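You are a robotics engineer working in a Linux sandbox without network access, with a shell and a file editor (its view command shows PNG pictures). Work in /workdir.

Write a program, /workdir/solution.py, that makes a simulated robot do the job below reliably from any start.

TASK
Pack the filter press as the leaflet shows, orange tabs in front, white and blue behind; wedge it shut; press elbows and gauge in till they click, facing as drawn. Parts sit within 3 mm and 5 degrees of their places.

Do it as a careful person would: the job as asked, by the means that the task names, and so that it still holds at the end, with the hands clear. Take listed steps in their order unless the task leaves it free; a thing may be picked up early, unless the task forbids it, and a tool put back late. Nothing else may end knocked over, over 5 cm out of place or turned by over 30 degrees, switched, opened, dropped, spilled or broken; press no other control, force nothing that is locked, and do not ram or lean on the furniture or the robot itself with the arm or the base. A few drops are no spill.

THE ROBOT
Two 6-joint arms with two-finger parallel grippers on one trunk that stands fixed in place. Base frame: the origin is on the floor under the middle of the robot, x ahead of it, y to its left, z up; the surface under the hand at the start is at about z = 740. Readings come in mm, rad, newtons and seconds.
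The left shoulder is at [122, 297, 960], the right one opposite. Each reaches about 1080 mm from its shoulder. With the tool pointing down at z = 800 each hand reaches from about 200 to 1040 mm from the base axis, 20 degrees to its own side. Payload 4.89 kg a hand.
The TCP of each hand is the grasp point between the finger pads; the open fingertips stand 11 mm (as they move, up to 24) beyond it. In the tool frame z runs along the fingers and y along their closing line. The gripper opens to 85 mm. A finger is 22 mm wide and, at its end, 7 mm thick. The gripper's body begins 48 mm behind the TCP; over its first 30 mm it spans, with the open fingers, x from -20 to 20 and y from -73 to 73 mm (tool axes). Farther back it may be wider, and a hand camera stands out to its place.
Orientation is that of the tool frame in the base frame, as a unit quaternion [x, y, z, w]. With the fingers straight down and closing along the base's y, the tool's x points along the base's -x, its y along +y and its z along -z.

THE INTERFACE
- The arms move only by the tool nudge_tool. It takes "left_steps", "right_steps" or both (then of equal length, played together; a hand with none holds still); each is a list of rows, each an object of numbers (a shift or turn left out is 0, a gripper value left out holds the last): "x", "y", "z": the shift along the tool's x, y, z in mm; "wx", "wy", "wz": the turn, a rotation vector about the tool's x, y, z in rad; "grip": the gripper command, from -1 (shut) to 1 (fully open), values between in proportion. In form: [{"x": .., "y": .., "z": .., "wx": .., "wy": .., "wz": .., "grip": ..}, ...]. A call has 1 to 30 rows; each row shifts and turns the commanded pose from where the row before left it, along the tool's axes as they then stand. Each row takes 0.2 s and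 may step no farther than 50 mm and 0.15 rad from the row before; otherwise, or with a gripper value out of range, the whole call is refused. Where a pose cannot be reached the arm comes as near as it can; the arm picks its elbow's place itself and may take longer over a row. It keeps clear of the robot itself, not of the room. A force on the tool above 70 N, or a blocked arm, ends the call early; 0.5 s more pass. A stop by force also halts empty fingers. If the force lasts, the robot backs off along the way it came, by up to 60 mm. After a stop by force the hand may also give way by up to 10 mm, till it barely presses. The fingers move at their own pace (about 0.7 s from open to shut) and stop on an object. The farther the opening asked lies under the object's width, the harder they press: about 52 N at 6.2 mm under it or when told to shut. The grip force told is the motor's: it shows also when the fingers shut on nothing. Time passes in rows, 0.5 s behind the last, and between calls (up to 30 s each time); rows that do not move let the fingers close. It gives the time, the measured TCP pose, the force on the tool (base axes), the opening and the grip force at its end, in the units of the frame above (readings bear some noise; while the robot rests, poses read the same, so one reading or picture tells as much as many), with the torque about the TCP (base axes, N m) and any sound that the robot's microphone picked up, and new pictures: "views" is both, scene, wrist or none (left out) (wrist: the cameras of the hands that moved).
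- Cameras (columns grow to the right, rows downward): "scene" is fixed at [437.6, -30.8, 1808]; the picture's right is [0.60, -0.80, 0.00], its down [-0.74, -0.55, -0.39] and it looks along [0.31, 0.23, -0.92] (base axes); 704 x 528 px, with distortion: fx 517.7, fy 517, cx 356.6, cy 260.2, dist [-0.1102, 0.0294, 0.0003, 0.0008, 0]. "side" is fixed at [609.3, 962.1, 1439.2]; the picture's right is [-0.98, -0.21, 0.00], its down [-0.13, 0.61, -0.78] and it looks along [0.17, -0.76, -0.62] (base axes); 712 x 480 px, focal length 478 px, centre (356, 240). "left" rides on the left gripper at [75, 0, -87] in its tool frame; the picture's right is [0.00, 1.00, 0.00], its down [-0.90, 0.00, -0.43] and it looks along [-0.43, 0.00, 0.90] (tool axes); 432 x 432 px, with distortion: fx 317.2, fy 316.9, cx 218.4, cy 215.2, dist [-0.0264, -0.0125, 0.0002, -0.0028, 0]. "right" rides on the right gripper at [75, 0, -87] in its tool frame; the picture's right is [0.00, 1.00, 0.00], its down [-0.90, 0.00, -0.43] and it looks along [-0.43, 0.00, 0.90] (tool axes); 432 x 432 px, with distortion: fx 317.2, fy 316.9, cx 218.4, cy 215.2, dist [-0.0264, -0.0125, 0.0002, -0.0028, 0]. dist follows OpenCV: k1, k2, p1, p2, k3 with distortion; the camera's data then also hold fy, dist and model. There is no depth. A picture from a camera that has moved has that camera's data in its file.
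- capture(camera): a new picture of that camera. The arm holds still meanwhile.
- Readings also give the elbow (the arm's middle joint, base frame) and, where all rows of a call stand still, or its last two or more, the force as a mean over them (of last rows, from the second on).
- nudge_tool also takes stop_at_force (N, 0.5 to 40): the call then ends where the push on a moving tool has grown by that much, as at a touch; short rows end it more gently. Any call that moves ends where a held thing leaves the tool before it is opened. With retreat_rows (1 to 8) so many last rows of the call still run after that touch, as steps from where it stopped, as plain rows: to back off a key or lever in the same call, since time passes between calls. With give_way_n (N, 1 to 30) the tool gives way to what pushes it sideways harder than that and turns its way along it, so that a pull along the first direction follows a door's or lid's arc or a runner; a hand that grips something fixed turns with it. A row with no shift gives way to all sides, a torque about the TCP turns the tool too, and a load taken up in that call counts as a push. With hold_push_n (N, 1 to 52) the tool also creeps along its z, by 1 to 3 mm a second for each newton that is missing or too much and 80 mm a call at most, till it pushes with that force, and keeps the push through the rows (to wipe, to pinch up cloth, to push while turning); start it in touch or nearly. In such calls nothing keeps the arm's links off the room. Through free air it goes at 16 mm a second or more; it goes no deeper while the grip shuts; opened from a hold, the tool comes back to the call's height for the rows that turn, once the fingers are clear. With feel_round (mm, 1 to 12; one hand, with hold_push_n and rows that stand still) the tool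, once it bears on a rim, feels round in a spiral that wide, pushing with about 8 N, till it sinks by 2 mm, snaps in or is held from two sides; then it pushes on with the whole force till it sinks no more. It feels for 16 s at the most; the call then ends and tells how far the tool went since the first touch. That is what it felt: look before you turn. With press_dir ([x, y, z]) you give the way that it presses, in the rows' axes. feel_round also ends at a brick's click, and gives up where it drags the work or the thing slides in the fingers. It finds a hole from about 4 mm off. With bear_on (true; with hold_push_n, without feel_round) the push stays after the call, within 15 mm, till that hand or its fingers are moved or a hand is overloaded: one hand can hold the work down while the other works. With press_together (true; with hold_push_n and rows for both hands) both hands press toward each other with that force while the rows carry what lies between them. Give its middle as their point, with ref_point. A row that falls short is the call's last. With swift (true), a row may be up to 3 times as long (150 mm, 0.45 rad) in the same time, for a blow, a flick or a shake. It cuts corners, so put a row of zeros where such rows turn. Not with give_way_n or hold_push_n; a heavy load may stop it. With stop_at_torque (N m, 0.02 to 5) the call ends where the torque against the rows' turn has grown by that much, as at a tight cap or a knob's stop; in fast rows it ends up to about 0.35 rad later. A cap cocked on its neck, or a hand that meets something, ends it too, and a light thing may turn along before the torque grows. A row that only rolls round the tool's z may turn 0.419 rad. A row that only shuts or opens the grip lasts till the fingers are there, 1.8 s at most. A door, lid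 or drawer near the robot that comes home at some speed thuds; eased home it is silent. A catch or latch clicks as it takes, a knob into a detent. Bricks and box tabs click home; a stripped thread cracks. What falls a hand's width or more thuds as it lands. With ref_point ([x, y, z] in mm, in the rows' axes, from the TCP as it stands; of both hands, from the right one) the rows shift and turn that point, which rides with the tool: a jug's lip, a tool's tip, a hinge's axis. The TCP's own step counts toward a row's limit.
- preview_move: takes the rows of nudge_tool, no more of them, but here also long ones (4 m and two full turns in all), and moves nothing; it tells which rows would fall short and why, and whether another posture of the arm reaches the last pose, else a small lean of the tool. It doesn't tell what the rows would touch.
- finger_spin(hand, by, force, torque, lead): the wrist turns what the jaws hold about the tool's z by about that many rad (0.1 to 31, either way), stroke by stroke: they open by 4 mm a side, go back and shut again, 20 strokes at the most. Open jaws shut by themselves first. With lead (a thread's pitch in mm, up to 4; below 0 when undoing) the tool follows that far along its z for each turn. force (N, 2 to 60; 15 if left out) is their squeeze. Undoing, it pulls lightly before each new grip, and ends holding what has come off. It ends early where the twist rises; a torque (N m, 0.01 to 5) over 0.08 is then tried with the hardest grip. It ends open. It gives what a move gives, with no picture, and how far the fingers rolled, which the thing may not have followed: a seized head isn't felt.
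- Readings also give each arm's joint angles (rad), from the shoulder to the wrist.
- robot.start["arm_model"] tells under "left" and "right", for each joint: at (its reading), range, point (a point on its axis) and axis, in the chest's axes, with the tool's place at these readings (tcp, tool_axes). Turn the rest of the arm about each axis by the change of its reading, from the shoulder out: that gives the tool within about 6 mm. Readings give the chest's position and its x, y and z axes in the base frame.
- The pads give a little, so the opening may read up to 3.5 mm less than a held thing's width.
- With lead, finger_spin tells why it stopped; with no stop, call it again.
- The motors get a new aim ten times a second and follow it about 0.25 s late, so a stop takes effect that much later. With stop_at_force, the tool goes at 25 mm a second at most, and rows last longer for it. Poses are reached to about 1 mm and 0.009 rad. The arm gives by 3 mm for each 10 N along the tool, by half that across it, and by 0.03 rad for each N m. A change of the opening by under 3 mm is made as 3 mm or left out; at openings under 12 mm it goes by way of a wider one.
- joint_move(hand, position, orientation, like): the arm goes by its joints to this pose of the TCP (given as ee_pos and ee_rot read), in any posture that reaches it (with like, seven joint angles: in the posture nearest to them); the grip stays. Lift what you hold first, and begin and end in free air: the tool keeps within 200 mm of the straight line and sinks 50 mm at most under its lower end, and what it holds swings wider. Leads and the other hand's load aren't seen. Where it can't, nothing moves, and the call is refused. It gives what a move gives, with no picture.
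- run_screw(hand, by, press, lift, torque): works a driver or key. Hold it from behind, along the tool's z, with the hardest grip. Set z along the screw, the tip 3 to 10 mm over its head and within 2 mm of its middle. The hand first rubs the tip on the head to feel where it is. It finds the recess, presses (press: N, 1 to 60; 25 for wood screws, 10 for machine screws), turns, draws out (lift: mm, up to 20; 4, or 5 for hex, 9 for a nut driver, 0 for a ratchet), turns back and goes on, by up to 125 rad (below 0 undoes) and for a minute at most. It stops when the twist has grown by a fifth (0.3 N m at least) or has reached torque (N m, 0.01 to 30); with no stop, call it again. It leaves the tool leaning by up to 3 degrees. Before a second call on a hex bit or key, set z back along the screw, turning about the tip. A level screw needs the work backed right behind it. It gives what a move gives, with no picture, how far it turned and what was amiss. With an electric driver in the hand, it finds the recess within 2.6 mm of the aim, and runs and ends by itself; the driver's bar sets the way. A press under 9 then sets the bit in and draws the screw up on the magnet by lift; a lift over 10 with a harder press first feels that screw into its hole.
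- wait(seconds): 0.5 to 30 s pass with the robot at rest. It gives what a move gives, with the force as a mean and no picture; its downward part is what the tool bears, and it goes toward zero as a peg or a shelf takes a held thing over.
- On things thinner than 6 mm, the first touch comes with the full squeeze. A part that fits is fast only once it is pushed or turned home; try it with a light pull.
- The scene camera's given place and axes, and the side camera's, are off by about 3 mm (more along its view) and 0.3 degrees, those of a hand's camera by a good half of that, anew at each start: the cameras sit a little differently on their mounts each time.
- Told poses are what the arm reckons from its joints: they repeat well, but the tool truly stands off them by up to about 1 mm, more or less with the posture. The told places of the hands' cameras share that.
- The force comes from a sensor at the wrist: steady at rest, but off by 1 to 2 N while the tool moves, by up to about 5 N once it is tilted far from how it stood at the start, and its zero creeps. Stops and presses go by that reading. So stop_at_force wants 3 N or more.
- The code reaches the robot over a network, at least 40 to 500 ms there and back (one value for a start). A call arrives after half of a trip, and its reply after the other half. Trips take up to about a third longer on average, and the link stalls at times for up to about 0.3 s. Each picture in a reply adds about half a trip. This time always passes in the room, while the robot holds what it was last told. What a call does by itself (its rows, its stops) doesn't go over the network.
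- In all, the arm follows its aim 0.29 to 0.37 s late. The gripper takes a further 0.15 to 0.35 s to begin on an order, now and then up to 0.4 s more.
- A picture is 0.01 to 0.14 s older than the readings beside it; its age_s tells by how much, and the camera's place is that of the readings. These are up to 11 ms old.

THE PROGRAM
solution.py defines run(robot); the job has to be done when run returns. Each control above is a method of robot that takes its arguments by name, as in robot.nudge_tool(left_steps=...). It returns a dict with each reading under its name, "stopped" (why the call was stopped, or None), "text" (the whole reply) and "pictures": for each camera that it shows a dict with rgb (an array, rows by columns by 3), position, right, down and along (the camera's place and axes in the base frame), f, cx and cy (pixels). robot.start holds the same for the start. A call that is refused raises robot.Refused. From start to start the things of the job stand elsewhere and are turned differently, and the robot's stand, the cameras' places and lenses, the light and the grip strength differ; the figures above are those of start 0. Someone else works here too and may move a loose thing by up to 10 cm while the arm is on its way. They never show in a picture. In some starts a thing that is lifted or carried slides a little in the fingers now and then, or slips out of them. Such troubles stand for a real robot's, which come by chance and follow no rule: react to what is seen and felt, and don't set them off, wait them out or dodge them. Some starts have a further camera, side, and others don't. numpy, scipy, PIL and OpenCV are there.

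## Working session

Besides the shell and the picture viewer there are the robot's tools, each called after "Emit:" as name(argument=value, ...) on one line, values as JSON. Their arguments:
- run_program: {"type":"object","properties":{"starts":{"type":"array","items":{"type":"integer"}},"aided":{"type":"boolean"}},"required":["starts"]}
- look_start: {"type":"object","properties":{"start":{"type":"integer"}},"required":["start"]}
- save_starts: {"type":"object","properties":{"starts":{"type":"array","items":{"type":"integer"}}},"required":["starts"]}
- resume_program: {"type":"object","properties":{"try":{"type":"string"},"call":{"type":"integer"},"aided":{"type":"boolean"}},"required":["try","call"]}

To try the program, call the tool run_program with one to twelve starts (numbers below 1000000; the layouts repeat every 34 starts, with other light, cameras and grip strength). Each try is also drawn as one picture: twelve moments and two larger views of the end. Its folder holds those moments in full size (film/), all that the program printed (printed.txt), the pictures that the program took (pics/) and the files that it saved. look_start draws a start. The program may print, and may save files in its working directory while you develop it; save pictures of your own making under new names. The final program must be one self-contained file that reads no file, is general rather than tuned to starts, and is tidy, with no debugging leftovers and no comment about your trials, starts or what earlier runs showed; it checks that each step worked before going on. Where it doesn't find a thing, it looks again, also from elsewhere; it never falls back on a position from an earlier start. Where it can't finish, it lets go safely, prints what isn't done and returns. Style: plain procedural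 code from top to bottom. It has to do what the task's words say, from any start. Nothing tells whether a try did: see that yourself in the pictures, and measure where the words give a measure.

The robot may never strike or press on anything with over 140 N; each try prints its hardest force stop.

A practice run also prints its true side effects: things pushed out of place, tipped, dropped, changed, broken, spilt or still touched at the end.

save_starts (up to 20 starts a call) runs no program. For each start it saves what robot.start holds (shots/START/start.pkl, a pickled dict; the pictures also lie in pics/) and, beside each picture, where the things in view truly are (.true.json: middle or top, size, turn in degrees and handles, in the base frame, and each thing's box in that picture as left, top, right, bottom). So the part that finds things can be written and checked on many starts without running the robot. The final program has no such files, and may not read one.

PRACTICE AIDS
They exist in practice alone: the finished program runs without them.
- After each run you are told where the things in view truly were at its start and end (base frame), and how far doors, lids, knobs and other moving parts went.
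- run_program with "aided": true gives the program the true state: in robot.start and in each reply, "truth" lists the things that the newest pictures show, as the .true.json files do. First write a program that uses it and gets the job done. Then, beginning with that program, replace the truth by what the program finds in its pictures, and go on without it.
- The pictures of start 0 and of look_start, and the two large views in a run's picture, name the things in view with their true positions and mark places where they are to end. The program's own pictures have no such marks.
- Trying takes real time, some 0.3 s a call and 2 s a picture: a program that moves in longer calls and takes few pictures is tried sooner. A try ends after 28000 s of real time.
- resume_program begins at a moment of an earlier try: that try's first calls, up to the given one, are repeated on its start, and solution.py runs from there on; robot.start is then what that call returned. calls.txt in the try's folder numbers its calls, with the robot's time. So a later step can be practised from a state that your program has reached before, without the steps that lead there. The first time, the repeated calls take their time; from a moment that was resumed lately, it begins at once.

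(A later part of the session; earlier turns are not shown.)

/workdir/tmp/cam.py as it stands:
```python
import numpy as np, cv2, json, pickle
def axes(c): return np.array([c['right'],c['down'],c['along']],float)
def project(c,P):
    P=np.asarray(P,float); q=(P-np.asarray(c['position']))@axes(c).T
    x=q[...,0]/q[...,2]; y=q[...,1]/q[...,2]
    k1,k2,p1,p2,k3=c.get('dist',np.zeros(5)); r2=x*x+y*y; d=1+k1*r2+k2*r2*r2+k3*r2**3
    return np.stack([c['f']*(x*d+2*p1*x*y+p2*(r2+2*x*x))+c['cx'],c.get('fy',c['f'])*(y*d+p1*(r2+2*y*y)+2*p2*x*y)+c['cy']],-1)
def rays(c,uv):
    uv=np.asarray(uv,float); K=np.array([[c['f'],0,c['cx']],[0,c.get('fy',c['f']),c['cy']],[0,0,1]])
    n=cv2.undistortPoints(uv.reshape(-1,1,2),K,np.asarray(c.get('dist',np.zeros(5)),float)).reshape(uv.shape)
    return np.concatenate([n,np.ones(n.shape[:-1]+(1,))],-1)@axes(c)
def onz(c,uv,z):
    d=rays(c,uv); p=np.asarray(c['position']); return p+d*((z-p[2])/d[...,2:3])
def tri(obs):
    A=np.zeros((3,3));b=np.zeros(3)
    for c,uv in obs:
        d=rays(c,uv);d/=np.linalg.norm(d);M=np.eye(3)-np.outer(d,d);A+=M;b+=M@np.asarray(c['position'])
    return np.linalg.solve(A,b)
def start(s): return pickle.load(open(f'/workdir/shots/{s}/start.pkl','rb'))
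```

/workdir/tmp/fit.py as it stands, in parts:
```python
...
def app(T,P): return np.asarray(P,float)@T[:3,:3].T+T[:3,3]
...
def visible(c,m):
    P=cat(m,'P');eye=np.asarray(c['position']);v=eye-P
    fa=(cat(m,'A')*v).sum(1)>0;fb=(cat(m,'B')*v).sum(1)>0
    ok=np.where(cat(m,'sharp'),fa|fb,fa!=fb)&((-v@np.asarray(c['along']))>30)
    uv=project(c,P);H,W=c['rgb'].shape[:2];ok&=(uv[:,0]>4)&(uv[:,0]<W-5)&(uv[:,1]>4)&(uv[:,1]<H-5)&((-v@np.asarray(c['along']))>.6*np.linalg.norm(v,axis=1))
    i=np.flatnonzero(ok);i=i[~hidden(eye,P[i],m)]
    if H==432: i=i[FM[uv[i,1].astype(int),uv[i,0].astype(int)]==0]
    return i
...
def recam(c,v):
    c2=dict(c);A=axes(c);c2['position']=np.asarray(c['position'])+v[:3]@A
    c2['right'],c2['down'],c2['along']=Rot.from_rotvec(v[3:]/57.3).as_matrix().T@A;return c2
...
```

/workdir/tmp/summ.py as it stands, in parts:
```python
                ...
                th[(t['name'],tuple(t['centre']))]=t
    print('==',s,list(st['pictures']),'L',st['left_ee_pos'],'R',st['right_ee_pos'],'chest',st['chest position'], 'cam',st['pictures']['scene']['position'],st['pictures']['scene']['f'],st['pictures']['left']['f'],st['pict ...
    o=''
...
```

```bash
cd /workdir/tmp; cat > g1.py <<'E'
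from fit import *
def tool(n):
    d=pickle.load(open(f'/workdir/runs/007_start0/{n}.pkl','rb'));r=d['last'];T=np.eye(4);T[:3,:3]=Rot.from_quat(r['right_ee_rot']).as_matrix();T[:3,3]=r['right_ee_pos'];return d['pic'],T
cam=np.array([0.84,-1.35,-1.24,-0.16,0,0.15]);ims=[]
for n,ax,off,sc,R in(('k2',1,-10,3,80),('k3',1,-10,3,80),('k5',1,-10,3,80),('k7',0,20,2,120),('k0',0,0,1.33,180),('k6',1,0,1.33,180)):
    c,T=tool(n);c=recam(c,cam);N=480
    A,Z=np.meshgrid((np.arange(N)-N/2)/sc,(np.arange(N)-N)/sc+40);P=np.zeros((N,N,3));P[...,ax]=A;P[...,1-ax]=off if ax==0 else -off;P[...,2]=Z
    e=np.linalg.inv(T)@[*c['position'],1];P[...,1-ax]=abs(off)*np.sign(e[1-ax]);print(n,e.round())
    uv=project(c,app(T,P)).astype(np.float32);im=cv2.remap(c['rgb'],uv[...,0],uv[...,1],cv2.INTER_CUBIC)[...,::-1]
    im=(255*(im/255.)**.6).astype(np.uint8).copy()
    st=10 if sc>2.5 else 20
    for a in range(-200,200,st):
        x=int(a*sc+N/2);cv2.line(im,(x,N-8),(x,N),(0,0,255));
        if a%(2*st)==0: cv2.putText(im,str(a),(x-10,N-10),0,.35,(0,0,255))
        for z in range(-320,41,st): cv2.circle(im,(x,int((z-40)*sc+N)),1,(0,255,255) if a and z else (0,0,255),-1)
    for z in range(-320,41,2*st): cv2.putText(im,str(z),(0,int((z-40)*sc+N)),0,.35,(0,0,255))
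    ims.append(im)
cv2.imwrite('a.png',np.vstack([np.hstack(ims[:3]),np.hstack(ims[3:])]))
E
python3 g1.py
```

```text
k2 [-191.   -1.  -45.    1.]
k3 [-191.   -1.  -45.    1.]
k5 [-191.   -1.  -45.    1.]
k7 [ -1. 191. -44.   1.]
k0 [  -1.  293. -124.    1.]
k6 [-301.    0.  -72.    1.]
```

View /workdir/tmp/a.png

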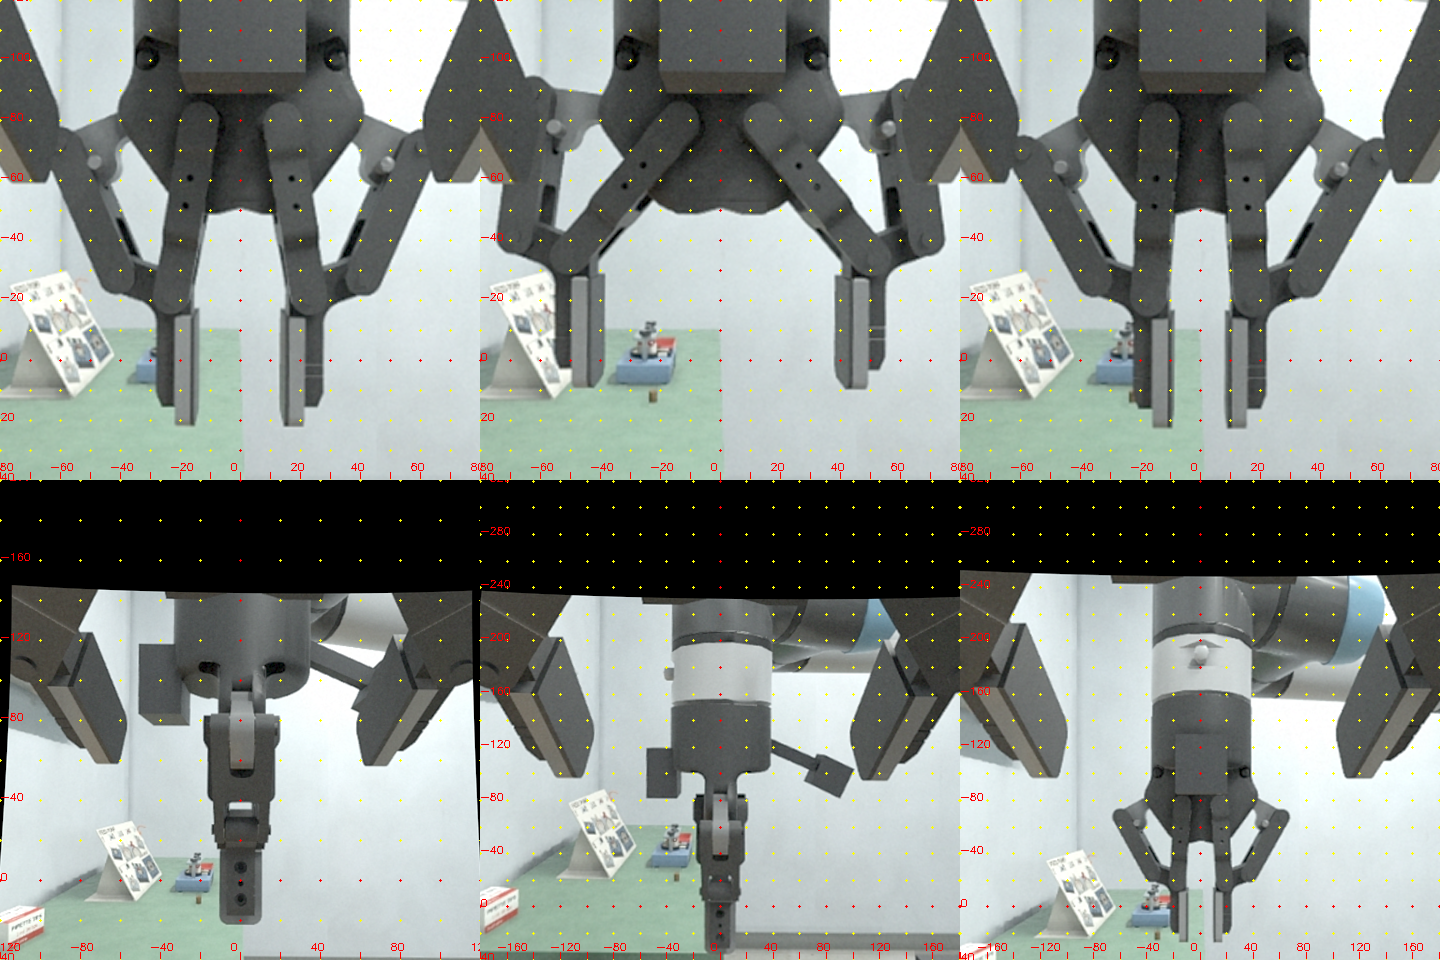

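```bash
cd /workdir; ls; ls tmp runs shots | head -120; cat tmp/cam.py tmp/kin.py
```

```text
pics
runs
shots
solution.py
start0
tmp
runs:
003_start0
004_start0
005_start0
006_start0
007_start0

shots:
0
1
10
11
12
13
14
15
16
17
18
19
2
20
21
22
23
24
25
26
27
28
29
3
30
31
32
33
4
5
6
7
8
9

tmp:
a.png
all0.png
all1.png
all2.png
b.png
c.png
cam.py
exp_hand.py
exp_pack.py
fit.py
g1.py
kin.py
lib.py
m1.png
m1.py
m2.py
m3.py
mont.py
r1.py
show.py
summ.py
import numpy as np, cv2, json, pickle
def axes(c): return np.array([c['right'],c['down'],c['along']],float)
def project(c,P):
    P=np.asarray(P,float); q=(P-np.asarray(c['position']))@axes(c).T
    x=q[...,0]/q[...,2]; y=q[...,1]/q[...,2]
    k1,k2,p1,p2,k3=c.get('dist',np.zeros(5)); r2=x*x+y*y; d=1+k1*r2+k2*r2*r2+k3*r2**3
    return np.stack([c['f']*(x*d+2*p1*x*y+p2*(r2+2*x*x))+c['cx'],c.get('fy',c['f'])*(y*d+p1*(r2+2*y*y)+2*p2*x*y)+c['cy']],-1)
def rays(c,uv):
    uv=np.asarray(uv,float); K=np.array([[c['f'],0,c['cx']],[0,c.get('fy',c['f']),c['cy']],[0,0,1]])
    n=cv2.undistortPoints(uv.reshape(-1,1,2),K,np.asarray(c.get('dist',np.zeros(5)),float)).reshape(uv.shape)
    return np.concatenate([n,np.ones(n.shape[:-1]+(1,))],-1)@axes(c)
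def onz(c,uv,z):
    d=rays(c,uv); p=np.asarray(c['position']); return p+d*((z-p[2])/d[...,2:3])
def tri(obs):
    A=np.zeros((3,3));b=np.zeros(3)
    for c,uv in obs:
        d=rays(c,uv);d/=np.linalg.norm(d);M=np.eye(3)-np.outer(d,d);A+=M;b+=M@np.asarray(c['position'])
    return np.linalg.solve(A,b)
def start(s): return pickle.load(open(f'/workdir/shots/{s}/start.pkl','rb'))
import numpy as np
from scipy.spatial.transform import Rotation as Rot
def skew(a): return np.array([[0,-a[2],a[1]],[a[2],0,-a[0]],[-a[1],a[0],0]])
def arm_of(start,h):
    m=start['arm_model'][h];C=np.array(start['chest axes']).T;c=np.array(start['chest position'])
    ax=np.array(m['axis'])@C.T;use=np.flatnonzero(np.linalg.norm(ax,axis=1)>.5);ax=ax[use]/np.linalg.norm(ax[use],axis=1)[:,None]
    T=np.eye(4);T[:3,:3]=C@np.array(m['tool_axes']).T;T[:3,3]=C@m['tcp']+c
    K=np.array([skew(a) for a in ax])
    return dict(use=use,at=np.array(m['at'])[use],lim=np.array(m['range'])[use],axis=ax,point=np.array(m['point'])[use]@C.T+c,T=T,K=K,K2=K@K)
def fk(a,q):
    d=q-a['at'];Rs=np.eye(3)+np.sin(d)[:,None,None]*a['K']+(1-np.cos(d))[:,None,None]*a['K2']
    R=np.eye(3);t=np.zeros(3);ax=np.zeros((6,3));pt=np.zeros((6,3))
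    for i in range(6):
        ax[i]=R@a['axis'][i];pt[i]=R@a['point'][i]+t;R=R@Rs[i];t=pt[i]-R@a['point'][i]
    T=np.eye(4);T[:3,:3]=R@a['T'][:3,:3];T[:3,3]=R@a['T'][:3,3]+t
    return T,ax,pt
def ik(a,T,q=None):
    free=q is None
    q=(a['at'] if free else q).copy()
    for _ in range(40):
        F,ax,pt=fk(a,q);w=cv2.Rodrigues(T[:3,:3]@F[:3,:3].T)[0].ravel()
        e=np.r_[T[:3,3]-F[:3,3],300*w]
        if np.linalg.norm(e)<.3: break
        J=np.hstack([np.cross(ax,F[:3,3]-pt),300*ax]).T
        d=np.linalg.solve(J.T@J+100*np.eye(6),J.T@e);q+=d/max(1,abs(d).max()/.5);q[2]=max(q[2],.1)
    else: return None
    if free: q[5]=(q[5]+np.pi)%(2*np.pi)-np.pi
    return q if (q>a['lim'][:,0]+.05).all() and (q<a['lim'][:,1]-.05).all() and q[2]>.28 else None
import cv2
```

```bash
cd /workdir; cat tmp/fit.py tmp/lib.py; cat tmp/show.py
```

```text
from cam import *
from scipy.spatial.transform import Rotation as Rot
def frame(p=(0,0,0),yaw=0.):
    T=np.eye(4);T[:3,:3]=Rot.from_euler('z',yaw,degrees=True).as_matrix();T[:3,3]=p;return T
def step(v):
    T=np.eye(4);T[:3,:3]=Rot.from_rotvec(v[3:]).as_matrix();T[:3,3]=v[:3];return T
def app(T,P): return np.asarray(P,float)@T[:3,:3].T+T[:3,3]
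def prism(poly,lo,hi,axis=2,smooth=False,counts=None):
    poly=np.asarray(poly,float);n=len(poly);o=[(axis+1)%3,(axis+2)%3,axis];inv=np.argsort(o)
    e=np.roll(poly,-1,0)-poly;L=np.linalg.norm(e,axis=1);t=e/L[:,None];nr=np.c_[t[:,1],-t[:,0],np.zeros(n)]
    up=np.array([0,0,1.]);rows=[]
    for i in range(n):
        m=1 if smooth else 12
        for f in (np.arange(m)+.5)/m:
            p=poly[i]+e[i]*f
            rows+=[[*p,hi,*t[i],0,*nr[i],*up,1],[*p,lo,*t[i],0,*nr[i],*-up,1]]
        for f in (np.arange(8)+.5)/8: rows.append([*poly[i],lo+(hi-lo)*f,*up,*nr[i],*nr[i-1],not smooth])
    r=np.array(rows,float);N=np.vstack([nr,up,-up]);d=np.r_[(nr[:,:2]*poly).sum(1),hi,-lo]
    return dict(P=r[:,0:3][:,inv],T=r[:,3:6][:,inv],A=r[:,6:9][:,inv],B=r[:,9:12][:,inv],sharp=r[:,12]>0,N=N[:,inv],d=d)
def box(x0,x1,y0,y1,z0,z1): return prism([(x0,y0),(x1,y0),(x1,y1),(x0,y1)],z0,z1)
def cyl(a,b,r,lo,hi,axis=2):
    t=np.arange(24)*np.pi/12;return prism(np.c_[a+r*np.cos(t),b+r*np.sin(t)],lo,hi,axis,True)
def moved(T,s):
    R=T[:3,:3];N=s['N']@R.T
    return dict(P=app(T,s['P']),T=s['T']@R.T,A=s['A']@R.T,B=s['B']@R.T,sharp=s['sharp'],N=N,d=s['d']+N@T[:3,3])
def cat(m,k): return np.concatenate([s[k] for s in m])
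def hidden(eye,P,solids,shrink=.3):
    h=np.zeros(len(P),bool);D=P-eye
    for s in solids:
        den=D@s['N'].T;num=s['d']-shrink-s['N']@eye;t=num/np.where(abs(den)<1e-9,1e-9,den)
        h|=np.where(den<0,t,0).max(1)<np.minimum(np.where(den>=0,t,9).min(1),1)
    return h
FM=np.zeros((432,432),np.uint8)
cv2.fillPoly(FM,[np.array([[0,255],[100,250],[120,320],[95,400],[110,432],[0,432]]),np.array([[432,255],[332,250],[312,320],[337,400],[322,432],[432,432]]),np.array([[100,415],[330,415],[330,432],[100,432]])],1)
def visible(c,m):
    P=cat(m,'P');eye=np.asarray(c['position']);v=eye-P
    fa=(cat(m,'A')*v).sum(1)>0;fb=(cat(m,'B')*v).sum(1)>0
    ok=np.where(cat(m,'sharp'),fa|fb,fa!=fb)&((-v@np.asarray(c['along']))>30)
    uv=project(c,P);H,W=c['rgb'].shape[:2];ok&=(uv[:,0]>4)&(uv[:,0]<W-5)&(uv[:,1]>4)&(uv[:,1]<H-5)&((-v@np.asarray(c['along']))>.6*np.linalg.norm(v,axis=1))
    i=np.flatnonzero(ok);i=i[~hidden(eye,P[i],m)]
    if H==432: i=i[FM[uv[i,1].astype(int),uv[i,0].astype(int)]==0]
    return i
def search(c,P,T,k):
    if 'lab' not in c: c['lab']=cv2.GaussianBlur(cv2.cvtColor(c['rgb'].astype(np.float32)/255,cv2.COLOR_RGB2Lab),(0,0),.7)
    uv=project(c,P);t=project(c,P+T)-uv;t/=np.linalg.norm(t,axis=1)[:,None]+1e-9;n=np.c_[-t[:,1],t[:,0]]
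    s=np.arange(-k-1.5,k+1.51,.5);prof=0
    for a in(-1,0,1):
        g=(uv[:,None]+s[None,:,None]*n[:,None]+a*t[:,None]).astype(np.float32)
        prof=prof+cv2.remap(c['lab'],g[...,0],g[...,1],cv2.INTER_LINEAR,borderMode=cv2.BORDER_REPLICATE)/3
    g=np.linalg.norm(prof[:,2:]-prof[:,:-2],axis=2);s=s[1:-1]
    peak=(g[:,1:-1]>=g[:,2:])&(g[:,1:-1]>g[:,:-2])
    sc=np.sqrt(g[:,1:-1])*peak*np.exp(-.5*(s[1:-1]/(.8*k))**2);j=sc.argmax(1)+1;i=np.arange(len(P))
    a,b,d=g[i,j-1],g[i,j],g[i,j+1];off=s[j]+.25*(a-d)/np.minimum(a-2*b+d,-1e-6)
    w=np.clip((b-1)/4,0,1)*(sc.max(1)>0)
    return uv+n*np.clip(off,-k-1,k+1)[:,None],n,w
def recam(c,v):
    c2=dict(c);A=axes(c);c2['position']=np.asarray(c['position'])+v[:3]@A
    c2['right'],c2['down'],c2['along']=Rot.from_rotvec(v[3:]/57.3).as_matrix().T@A;return c2
def solve(views,model,par,sig,cam0=np.zeros(6),camsig=(2,2,3,.2,.2,.2),ks=(8,6,4,3,2,2,1.5,1.5)):
    names=list(par);x=np.r_[[par[n] for n in names],cam0];x0=x.copy();sg=np.r_[[sig.get(n,3) for n in names],camsig]
    for c in views: search(c,np.ones((1,3)),np.ones((1,3)),2)
    for k in ks:
        mk=lambda x:model(**dict(zip(names,x[:-6])))
        m=mk(x);obs=[]
        for c in views:
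            c2=recam(c,x[-6:]);i=visible(c2,m)
            if len(i): obs.append((c,i,*search(c2,cat(m,'P')[i],cat(m,'T')[i],k)))
        def res(x):
            P=cat(mk(x),'P');return np.concatenate([((project(recam(c,x[-6:]),P[i])-uv)*n).sum(1) for c,i,uv,n,w in obs])
        r=res(x);J=np.stack([(res(x+.01*e)-r)/.01 for e in np.eye(len(x))],1);w0=np.concatenate([o[4] for o in obs]);dx=x*0
        for _ in range(6):
            w=w0/(1+((r+J@dx)/(.3*k))**2)**2/4
            dx=-np.linalg.solve(J.T@(J*w[:,None])+np.diag(1/sg**2),J.T@(w*r)+(x-x0)/sg**2)
        x=x+dx
    print('inl',np.mean(abs(r+J@dx)[w0>.3]<1).round(2),'cam',x[-6:].round(2));print({n:round(float(v),1) for n,v in zip(names,x)})
    return dict(zip(names,x)),x[-6:]
def draw(views,m,cam,out,sc=1.6,n=2,crop=None):
    ims=[]
    for c in views:
        c2=recam(c,cam);uv=project(c2,cat(m,'P')[visible(c2,m)]);im=c['rgb'][...,::-1]
        if crop:
            o=np.clip(uv.mean(0)-crop/2,0,432-crop).astype(int);im=im[o[1]:o[1]+crop,o[0]:o[0]+crop];uv=uv-o
        im=cv2.resize(im.copy(),None,fx=sc,fy=sc,interpolation=cv2.INTER_CUBIC)
        for u in uv: cv2.circle(im,tuple(np.round((u+.5)*sc-.5).astype(int)),1,(255,0,255),-1)
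        ims.append(im[::-1,::-1])
    while len(ims)%n: ims.append(ims[0]*0)
    cv2.imwrite(out,np.vstack([np.hstack(ims[i:i+n]) for i in range(0,len(ims),n)]))
def L(n,run='004'): return pickle.load(open(f'/workdir/runs/{run}_start0/{n}.pkl','rb'))['pic']
import numpy as np, cv2, pickle
from scipy.spatial.transform import Rotation as Rot
S={}
def init(robot):
    S['robot']=robot; S['r']=robot.start; S['n']=0
    S['cmd']={h:pose(h) for h in ('left','right')}
def pose(h):
    r=S['r']; return np.array(r[h+'_ee_pos'],float),Rot.from_quat(r[h+'_ee_rot']).as_matrix()
def down(yaw=0,tilt=0):
    return Rot.from_euler('z',yaw,degrees=True).as_matrix()@Rot.from_euler('y',-tilt,degrees=True).as_matrix()@np.diag([-1.,1,-1])
def rows_to(p0,R0,p1,R1,step=40,turn=0.13):
    w=Rot.from_matrix(R0.T@R1).as_rotvec()
    n=int(max(1,np.ceil(np.linalg.norm(p1-p0)/step),np.ceil(np.linalg.norm(w)/turn)))
    rows=[];R=R0
    for i in range(n):
        d=R.T@(p1-p0)/n
        rows.append(dict(x=d[0],y=d[1],z=d[2],wx=w[0]/n,wy=w[1]/n,wz=w[2]/n))
        R=R@Rot.from_rotvec(w/n).as_matrix()
    return [{k:float(v) for k,v in r.items()} for r in rows]
def move(h,p,R=None,grip=None,step=40,turn=0.13,quiet=False,**kw):
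    p0,R0=pose(h); p=np.array(p,float); R=R0 if R is None else R
    rows=rows_to(p0,R0,p,R,step,turn)
    if grip is not None: rows[0]['grip']=grip
    for i in range(0,len(rows),30):
        r=S['r']=S['robot'].nudge_tool(**{h+'_steps':rows[i:i+30]},**kw)
        if r['stopped']: break
    S['cmd'][h]=pose(h) if r['stopped'] else (p,R)
    q,Q=pose(h)
    if not quiet: print(h,'t',r['t'],'err',np.round(q-p,1),np.round(np.degrees(Rot.from_matrix(Q@R.T).as_rotvec()),2),'F',r[h+'_ft_force'],'w',r[h+'_width'],r['stopped'],r[h+'_joint angles'])
    return r
def snap(cam,name):
    r=S['robot'].capture(camera=cam)
    pic=r['pictures'][cam]
    pickle.dump(dict(pic=pic,r={k:v for k,v in r.items() if k!='pictures'},last={k:v for k,v in S['r'].items() if k!='pictures'}),open(name+'.pkl','wb'))
    return pic
CAM=np.array([75,0,-87.]);ALONG=np.array([-0.4316,0,0.902])
def look(h,target,dist,yaw,tilt,name):
    R=down(yaw,tilt)
    p=np.array(target,float)-R@(CAM+ALONG*dist)
    move(h,p,R)
    return snap(h,name)
def frame(p=(0,0,0),yaw=0.):
    T=np.eye(4);T[:3,:3]=Rot.from_euler('z',yaw,degrees=True).as_matrix();T[:3,3]=p;return T
def rigid(R,p=(0,0,0)):
    T=np.eye(4);T[:3,:3]=R;T[:3,3]=p;return T
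def zy(z,y,p=(0,0,0)):
    z=np.array(z,float)/np.linalg.norm(z);y=np.array(y,float)/np.linalg.norm(y);return rigid(np.c_[np.cross(y,z),y,z],p)
def mv(h,T,**k): return move(h,T[:3,3],T[:3,:3],**k)
def grip(h,w):
    r=S['r']=S['robot'].nudge_tool(**{h+'_steps':[dict(grip=max(-1,w/42.5-1))]})
    print('grip',h,w,r[h+'_width'],r[h+'_grasp_force'],r[h+'_ft_force'],r['stopped'],r['t']);return r
def turn_to(h,p,yaw):
    R=pose(h)[1];y0=np.degrees(np.arctan2(-R[0,1],R[1,1]))
    if abs(yaw-y0)>120: move(h,(pose(h)[0]+p)/2,down((yaw+y0)/2),quiet=True)
    return move(h,p,down(yaw))
def extra(r): print([l for l in r['text'].split('\n') if not l.startswith(('left_','right_','chest'))])
import sys,pickle,numpy as np,cv2
out=sys.argv[1]; sc=float(sys.argv[2]); n=int(sys.argv[3]); rot=sys.argv[4]=='r'
ims=[]
for f in sys.argv[5:]:
    im=pickle.load(open(f,'rb'))['pic']['rgb'][...,::-1] if f.endswith('pkl') else cv2.imread(f)
    if rot: im=im[::-1,::-1]
    im=cv2.resize(np.ascontiguousarray(im),None,fx=sc,fy=sc,interpolation=cv2.INTER_CUBIC if sc>=1 else cv2.INTER_AREA)
    ims.append(cv2.putText(im,f.split('/')[-1][:-4],(5,15),0,0.5,(0,255,255),1))
H=max(i.shape[0] for i in ims);W=max(i.shape[1] for i in ims)
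ims=[np.pad(i,((0,H-i.shape[0]),(0,W-i.shape[1]),(0,0))) for i in ims]
while len(ims)%n: ims.append(ims[0]*0)
cv2.imwrite(out,np.vstack([np.hstack(ims[i:i+n]) for i in range(0,len(ims),n)]))
```

```bash
cd /workdir; cat tmp/exp_pack.py tmp/exp_hand.py tmp/r1.py; ls shots/0 shots/0/pics; cat shots/0/pics/000_scene.true.json | head -c 3000
```

```text
import numpy as np, cv2, pickle
from scipy.spatial.transform import Rotation as Rot
S={}
def init(robot):
    S['robot']=robot; S['r']=robot.start; S['n']=0
    S['cmd']={h:pose(h) for h in ('left','right')}
def pose(h):
    r=S['r']; return np.array(r[h+'_ee_pos'],float),Rot.from_quat(r[h+'_ee_rot']).as_matrix()
def down(yaw=0,tilt=0):
    return Rot.from_euler('z',yaw,degrees=True).as_matrix()@Rot.from_euler('y',-tilt,degrees=True).as_matrix()@np.diag([-1.,1,-1])
def rows_to(p0,R0,p1,R1,step=40,turn=0.13):
    w=Rot.from_matrix(R0.T@R1).as_rotvec()
    n=int(max(1,np.ceil(np.linalg.norm(p1-p0)/step),np.ceil(np.linalg.norm(w)/turn)))
    rows=[];R=R0
    for i in range(n):
        d=R.T@(p1-p0)/n
        rows.append(dict(x=d[0],y=d[1],z=d[2],wx=w[0]/n,wy=w[1]/n,wz=w[2]/n))
        R=R@Rot.from_rotvec(w/n).as_matrix()
    return [{k:float(v) for k,v in r.items()} for r in rows]
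def move(h,p,R=None,grip=None,step=40,turn=0.13,quiet=False,**kw):
    p0,R0=pose(h); p=np.array(p,float); R=R0 if R is None else R
    rows=rows_to(p0,R0,p,R,step,turn)
    if grip is not None: rows[0]['grip']=grip
    for i in range(0,len(rows),30):
        r=S['r']=S['robot'].nudge_tool(**{h+'_steps':rows[i:i+30]},**kw)
        if r['stopped']: break
    S['cmd'][h]=pose(h) if r['stopped'] else (p,R)
    q,Q=pose(h)
    if not quiet: print(h,'t',r['t'],'err',np.round(q-p,1),np.round(np.degrees(Rot.from_matrix(Q@R.T).as_rotvec()),2),'F',r[h+'_ft_force'],'w',r[h+'_width'],r['stopped'],r[h+'_joint angles'])
    return r
def snap(cam,name):
    r=S['robot'].capture(camera=cam)
    pic=r['pictures'][cam]
    pickle.dump(dict(pic=pic,r={k:v for k,v in r.items() if k!='pictures'},last={k:v for k,v in S['r'].items() if k!='pictures'}),open(name+'.pkl','wb'))
    return pic
CAM=np.array([75,0,-87.]);ALONG=np.array([-0.4316,0,0.902])
def look(h,target,dist,yaw,tilt,name):
    R=down(yaw,tilt)
    p=np.array(target,float)-R@(CAM+ALONG*dist)
    move(h,p,R)
    return snap(h,name)
def frame(p=(0,0,0),yaw=0.):
    T=np.eye(4);T[:3,:3]=Rot.from_euler('z',yaw,degrees=True).as_matrix();T[:3,3]=p;return T
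def rigid(R,p=(0,0,0)):
    T=np.eye(4);T[:3,:3]=R;T[:3,3]=p;return T
def zy(z,y,p=(0,0,0)):
    z=np.array(z,float)/np.linalg.norm(z);y=np.array(y,float)/np.linalg.norm(y);return rigid(np.c_[np.cross(y,z),y,z],p)
def mv(h,T,**k): return move(h,T[:3,3],T[:3,:3],**k)
def grip(h,w):
    r=S['r']=S['robot'].nudge_tool(**{h+'_steps':[dict(grip=max(-1,w/42.5-1))]})
    print('grip',h,w,r[h+'_width'],r[h+'_grasp_force'],r[h+'_ft_force'],r['stopped'],r['t']);return r
def turn_to(h,p,yaw):
    R=pose(h)[1];y0=np.degrees(np.arctan2(-R[0,1],R[1,1]))
    if abs(yaw-y0)>120: move(h,(pose(h)[0]+p)/2,down((yaw+y0)/2),quiet=True)
    return move(h,p,down(yaw))
def extra(r): print([l for l in r['text'].split('\n') if not l.startswith(('left_','right_','chest'))])
def run(robot):
    init(robot)
    ST=frame((650.4,128.8,740),85)
    move('left',[450,520,1011])
    W=[(858.4,0,-91),(856.2,-114,89),(855.4,-152,-91)];B=[(857.7,-38,-91),(857,-76,-91),(854.7,-190,-91)]
    O=[(789,396,-92),(790.2,434,-92),(791.4,472,88),(792.7,510,-92),(794,548,-92)]
    seq=[]
    for i in range(6):
        seq.append(('right',(W if i%2==0 else B)[i//2],20,14,0))
        if i<5: seq.append(('left',O[i],-20,14,0))
    seq+=[('left',(795,586,-92),0,18,3),('right',(854,-228,-91),0,22,3)]
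    x=-85;up=np.array([0,0,1.])
    for n,(h,(px,py,yaw),off,th,dx) in enumerate(seq):
        p=(frame((px,py,740),yaw)@[dx,off,123,1])[:3]
        turn_to(h,p+up*85,yaw);grip(h,32)
        if n<2: snap(h,f'p{n}a')
        move(h,p,step=25);grip(h,0)
        if n<2: snap(h,f'p{n}b')
        move(h,p+up*120,step=25)
        q=(ST@[x+th/2+dx+(4 if n<12 else .5),off,123,1])[:3]
        turn_to(h,q+up*120,85)
        if n in(0,1,12): snap(h,f'p{n}c')
        move(h,q+up*(12 if n<12 else 65),step=25)
        if n<12:
            extra(move(h,q+up*0.5,step=4,stop_at_force=8))
            q=(ST@[x+th/2+dx-1,off,123.5,1])[:3]
            extra(move(h,q,step=1,stop_at_force=6))
        else:
            for z in(45,30,20,12,6,3,0,-3,-6): extra(move(h,q+up*z,step=3,stop_at_force=25))
        if n in(0,1,11,12): snap(h,f'p{n}d')
        grip(h,28);move(h,q+up*120,step=25)
        turn_to(h,np.array([550,450 if h=='left' else -300,1000]),0)
        x+=th
import numpy as np, cv2, pickle
from scipy.spatial.transform import Rotation as Rot
S={}
def init(robot):
    S['robot']=robot; S['r']=robot.start; S['n']=0
    S['cmd']={h:pose(h) for h in ('left','right')}
def pose(h):
    r=S['r']; return np.array(r[h+'_ee_pos'],float),Rot.from_quat(r[h+'_ee_rot']).as_matrix()
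def down(yaw=0,tilt=0):
    return Rot.from_euler('z',yaw,degrees=True).as_matrix()@Rot.from_euler('y',-tilt,degrees=True).as_matrix()@np.diag([-1.,1,-1])
def rows_to(p0,R0,p1,R1,step=40,turn=0.13):
    w=Rot.from_matrix(R0.T@R1).as_rotvec()
    n=int(max(1,np.ceil(np.linalg.norm(p1-p0)/step),np.ceil(np.linalg.norm(w)/turn)))
    rows=[];R=R0
    for i in range(n):
        d=R.T@(p1-p0)/n
        rows.append(dict(x=d[0],y=d[1],z=d[2],wx=w[0]/n,wy=w[1]/n,wz=w[2]/n))
        R=R@Rot.from_rotvec(w/n).as_matrix()
    return [{k:float(v) for k,v in r.items()} for r in rows]
def move(h,p,R=None,grip=None,step=40,turn=0.13,quiet=False,**kw):
    p0,R0=pose(h); p=np.array(p,float); R=R0 if R is None else R
    rows=rows_to(p0,R0,p,R,step,turn)
    if grip is not None: rows[0]['grip']=grip
    for i in range(0,len(rows),30):
        r=S['r']=S['robot'].nudge_tool(**{h+'_steps':rows[i:i+30]},**kw)
        if r['stopped']: break
    S['cmd'][h]=pose(h) if r['stopped'] else (p,R)
    q,Q=pose(h)
    if not quiet: print(h,'t',r['t'],'err',np.round(q-p,1),np.round(np.degrees(Rot.from_matrix(Q@R.T).as_rotvec()),2),'F',r[h+'_ft_force'],'w',r[h+'_width'],r['stopped'],r[h+'_joint angles'])
    return r
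def snap(cam,name):
    r=S['robot'].capture(camera=cam)
    pic=r['pictures'][cam]
    pickle.dump(dict(pic=pic,r={k:v for k,v in r.items() if k!='pictures'},last={k:v for k,v in S['r'].items() if k!='pictures'}),open(name+'.pkl','wb'))
    return pic
CAM=np.array([75,0,-87.]);ALONG=np.array([-0.4316,0,0.902])
def look(h,target,dist,yaw,tilt,name):
    R=down(yaw,tilt)
    p=np.array(target,float)-R@(CAM+ALONG*dist)
    move(h,p,R)
    return snap(h,name)
def frame(p=(0,0,0),yaw=0.):
    T=np.eye(4);T[:3,:3]=Rot.from_euler('z',yaw,degrees=True).as_matrix();T[:3,3]=p;return T
def rigid(R,p=(0,0,0)):
    T=np.eye(4);T[:3,:3]=R;T[:3,3]=p;return T
def zy(z,y,p=(0,0,0)):
    z=np.array(z,float)/np.linalg.norm(z);y=np.array(y,float)/np.linalg.norm(y);return rigid(np.c_[np.cross(y,z),y,z],p)
def mv(h,T,**k): return move(h,T[:3,3],T[:3,:3],**k)
def grip(h,w):
    r=S['r']=S['robot'].nudge_tool(**{h+'_steps':[dict(grip=max(-1,w/42.5-1))]})
    print('grip',h,w,r[h+'_width'],r[h+'_grasp_force'],r[h+'_ft_force'],r['stopped'],r['t']);return r
def turn_to(h,p,yaw):
    R=pose(h)[1];y0=np.degrees(np.arctan2(-R[0,1],R[1,1]))
    if abs(yaw-y0)>120: move(h,(pose(h)[0]+p)/2,down((yaw+y0)/2),quiet=True)
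    return move(h,p,down(yaw))
def extra(r): print([l for l in r['text'].split('\n') if not l.startswith(('left_','right_','chest'))])
def run(robot):
    init(robot);up=np.array([0,0,1.]);inv=np.linalg.inv
    ST=frame((650.4,128.8,740),85)
    rx=lambda a:rigid(Rot.from_euler('x',a,degrees=True).as_matrix())
    move('right',[500,-350,1050],down(0),grip=1)
    for name,X,GP,GI,wp,wi,sock,zt in[
        ('blue',frame((652.2,560.5,748.4),77)@rx(90),zy((0,-1,0),(-1,0,0),(0,24-6.4,-2)),zy((0,0,-1),(0,1,0),(0,0,13+24)),30,30,(-137,26,71),0),
        ('gauge',frame((581.1,377.1,748.7),-11)@rx(90)@frame((0,0,-35)),zy((0,-1,0),(-1,0,0),(0,21.5-6.5,35)),zy((0,0,-1),(0,1,0),(0,0,36+24)),58,30,(-97,0,106),0)]:
        T=X@GP;print(T.round(2))
        h='left'
        mv(h,frame((0,0,170))@T,grip=wp/42.5-1);mv(h,frame((0,0,60))@T);snap(h,name+'0')
        mv(h,T,step=12,stop_at_force=10);grip(h,0);snap(h,name+'1')
        mv(h,frame((0,0,200))@T)
        H=zy((0,-1,1),(0,1,1),(520,0,1000))
        mv(h,H@GP)
        r=mv('right',H@frame((0,0,90))@GI,grip=wi/42.5-1);snap('right',name+'2');snap('left',name+'3')
        extra(mv('right',H@frame((0,0,25))@GI,step=15))
        extra(mv('right',H@GI,step=4,stop_at_force=8));snap('right',name+'4');snap('left',name+'5');snap('scene',name+'6');snap('side',name+'7')
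        r=grip('right',0);print(r['left_ft_force'],r['left_torque'],r['right_torque']);grip('left',wp)
        mv('left',H@frame((0,60,0))@GP,step=15,grip=None);grip('left',85);snap('right',name+'8');snap('left',name+'9')
        move('left',[500,450,1050],down(0))
        G=ST@frame(sock)@GI
        mv('right',frame((0,0,150))@G);mv('right',frame((0,0,20))@G,step=25);snap('right',name+'a')
        for z in(10,7,4,2,0,-3,-6,-9,-12):
            r=mv('right',frame((0,0,z))@G,step=1.5,stop_at_force=30);extra(r)
        snap('right',name+'b');grip('right',34);mv('right',frame((0,0,60))@G,step=20);snap('right',name+'c');mv('right',frame((0,0,150))@G)
        move('right',[500,-350,1050],down(0),grip=1)
from cam import *
from kin import *
from lib import frame,rigid,down
import os,time
def truth(s):
    th={}
    for c in ['scene','side','left','right']:
        f=f'/workdir/shots/{s}/pics/000_{c}.true.json'
        if os.path.exists(f):
            for t in json.load(open(f))['things']: th[(t['name'],tuple(t['centre']))]=t
    return list(th.values())
def grasp(off,flip,tilt):
    return frame((0,off,107))@rigid(down(0,tilt))@frame((0,0,-16),180*flip)
if __name__=='__main__':
  t0=time.time()
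  for s in range(34):
    st=start(s);A={h:arm_of(st,h) for h in('left','right')};th=truth(s)
    S=[t for t in th if 'stand' in t['name']][0];ST=frame((*S['centre'][:2],740),S['yaw']);out=''
    for t in sorted(th,key=lambda t:t['centre'][1]):
        k=t['name'].split()[0]
        if t['centre'][2]!=812: continue
        off=dict(white=20,blue=20,orange=-20).get(k,0);P=frame((*t['centre'][:2],740),t['yaw'])
        xs=dict(white=(-78,34),blue=(-50,62),orange=(-64,48),press=(78,),closing=(99,))[k]
        res=None
        for tilt in(0,10,-10,20,-20,30,-30,40,-40):
            for h in A:
                for flip in(0,1):
                    G=grasp(off,flip,tilt)
                    if all(ik(A[h],frame((0,0,dz))@X@G) is not None for X in [P]+[ST@frame((x,0,0)) for x in xs] for dz in(105,0)): res=res or f'{h[0]}{tilt}'
            if res:break
        if not res:
            for tilt in(0,10,-10,20,-20,30,-30,40,-40):
              for h in A:
                for flip in(0,1):
                    if all(ik(A[h],frame((0,0,dz))@P@grasp(off,flip,tilt)) is not None for dz in(105,0)): res=res or f'!pick{h[0]}{tilt}'
        out+=f' {k[0].upper()}:{res}'
    for x,y,z in((-137,-26,110),(-137,26,110),(-97,0,170)):
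        out+=' |'+''.join(h[0] for h in A if any(ik(A[h],ST@frame((x,y,z+30))@rigid(down(f))) is not None for f in(0,180)))
    print(s,out,flush=True)
  print(time.time()-t0)
shots/0:
pics
start.pkl

shots/0/pics:
000_left.json
000_left.png
000_left.true.json
000_right.json
000_right.png
000_right.true.json
000_scene.json
000_scene.png
000_scene.true.json
000_side.json
000_side.png
000_side.true.json
{"time_s": 0.0, "things": [{"name": "filter press stand", "centre": [650.0, 129.0, 793.0], "size": [310.0, 115.0, 106.0], "yaw": 85.0, "tilt": 0, "foot_top_z": [740.0, 846.0], "box": [286, 274, 408, 412]}, {"name": "white filter plate", "centre": [855.0, -152.0, 812.0], "size": [14.0, 104.0, 94.0], "yaw": -91.0, "tilt": 0, "foot_top_z": [765.0, 859.0], "box": [517, 312, 553, 359]}, {"name": "orange cake frame", "centre": [789.0, 396.0, 812.0], "size": [14.0, 104.0, 94.0], "yaw": -92.0, "tilt": 0, "foot_top_z": [765.0, 859.0], "box": [279, 193, 316, 231]}, {"name": "blue wash plate", "centre": [855.0, -190.0, 812.0], "size": [14.0, 104.0, 94.0], "yaw": -91.0, "tilt": 0, "foot_top_z": [765.0, 859.0], "box": [534, 323, 570, 370]}, {"name": "orange cake frame", "centre": [790.0, 434.0, 812.0], "size": [14.0, 104.0, 94.0], "yaw": -92.0, "tilt": 0, "foot_top_z": [765.0, 859.0], "box": [266, 183, 302, 221]}, {"name": "white filter plate", "centre": [856.0, -114.0, 812.0], "size": [14.0, 104.0, 94.0], "yaw": 89.0, "tilt": 0, "foot_top_z": [765.0, 859.0], "box": [503, 301, 537, 347]}, {"name": "orange cake frame", "centre": [791.0, 472.0, 812.0], "size": [14.0, 104.0, 94.0], "yaw": 88.0, "tilt": 0, "foot_top_z": [765.0, 859.0], "box": [253, 174, 290, 211]}, {"name": "blue wash plate", "centre": [857.0, -76.0, 812.0], "size": [14.0, 104.0, 94.0], "yaw": -91.0, "tilt": 0, "foot_top_z":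 [765.0, 859.0], "box": [485, 290, 521, 335]}, {"name": "orange cake frame", "centre": [793.0, 510.0, 812.0], "size": [14.0, 104.0, 94.0], "yaw": -92.0, "tilt": 0, "foot_top_z": [765.0, 859.0], "box": [240, 165, 277, 203]}, {"name": "white filter plate", "centre": [858.0, 0.0, 812.0], "size": [14.0, 104.0, 94.0], "yaw": -91.0, "tilt": 0, "foot_top_z": [765.0, 859.0], "box": [454, 269, 489, 314]}, {"name": "orange cake frame", "centre": [794.0, 548.0, 812.0], "size": [14.0, 104.0, 94.0], "yaw": -92.0, "tilt": 0, "foot_top_z": [765.0, 859.0], "box": [228, 157, 264, 193]}, {"name": "blue wash plate", "centre": [858.0, -38.0, 812.0], "size": [14.0, 104.0, 94.0], "yaw": -91.0, "tilt": 0, "foot_top_z": [765.0, 859.0], "box": [470, 280, 505, 324]}, {"name": "press follower", "centre": [795.0, 586.0, 812.0], "size": [18.0, 104.0, 94.0], "yaw": -92.0, "tilt": 0, "foot_top_z": [765.0, 859.0], "box": [215, 148, 253, 184]}, {"name": "closing wedge", "centre": [854.0, -228.0, 812.0], "size": [22.0, 104.0, 94.0], "yaw": -91.0, "tilt": 0, "foot_top_z": [765.0, 859.0], "box": [551, 334, 588, 384]}, {"name": "red feed elbow", "centre": [895.0, 173.0, 747.0], "size": [38.0, 17.0, 36.0], "yaw": 86.0, "tilt": 90, "foot_top_z": [736.0, 758.0], "box": [398, 237, 418, 251]}, {"name": "blue filtrate elbow", "centre": [659.0, 549.0, 747.0], "size": [38.0, 17.0, 36.0], "yaw": 77.0, "tilt": 90, "foot_top_z": [736.0, 758.0], "box": [204, 224, 225, 239]}]}
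```

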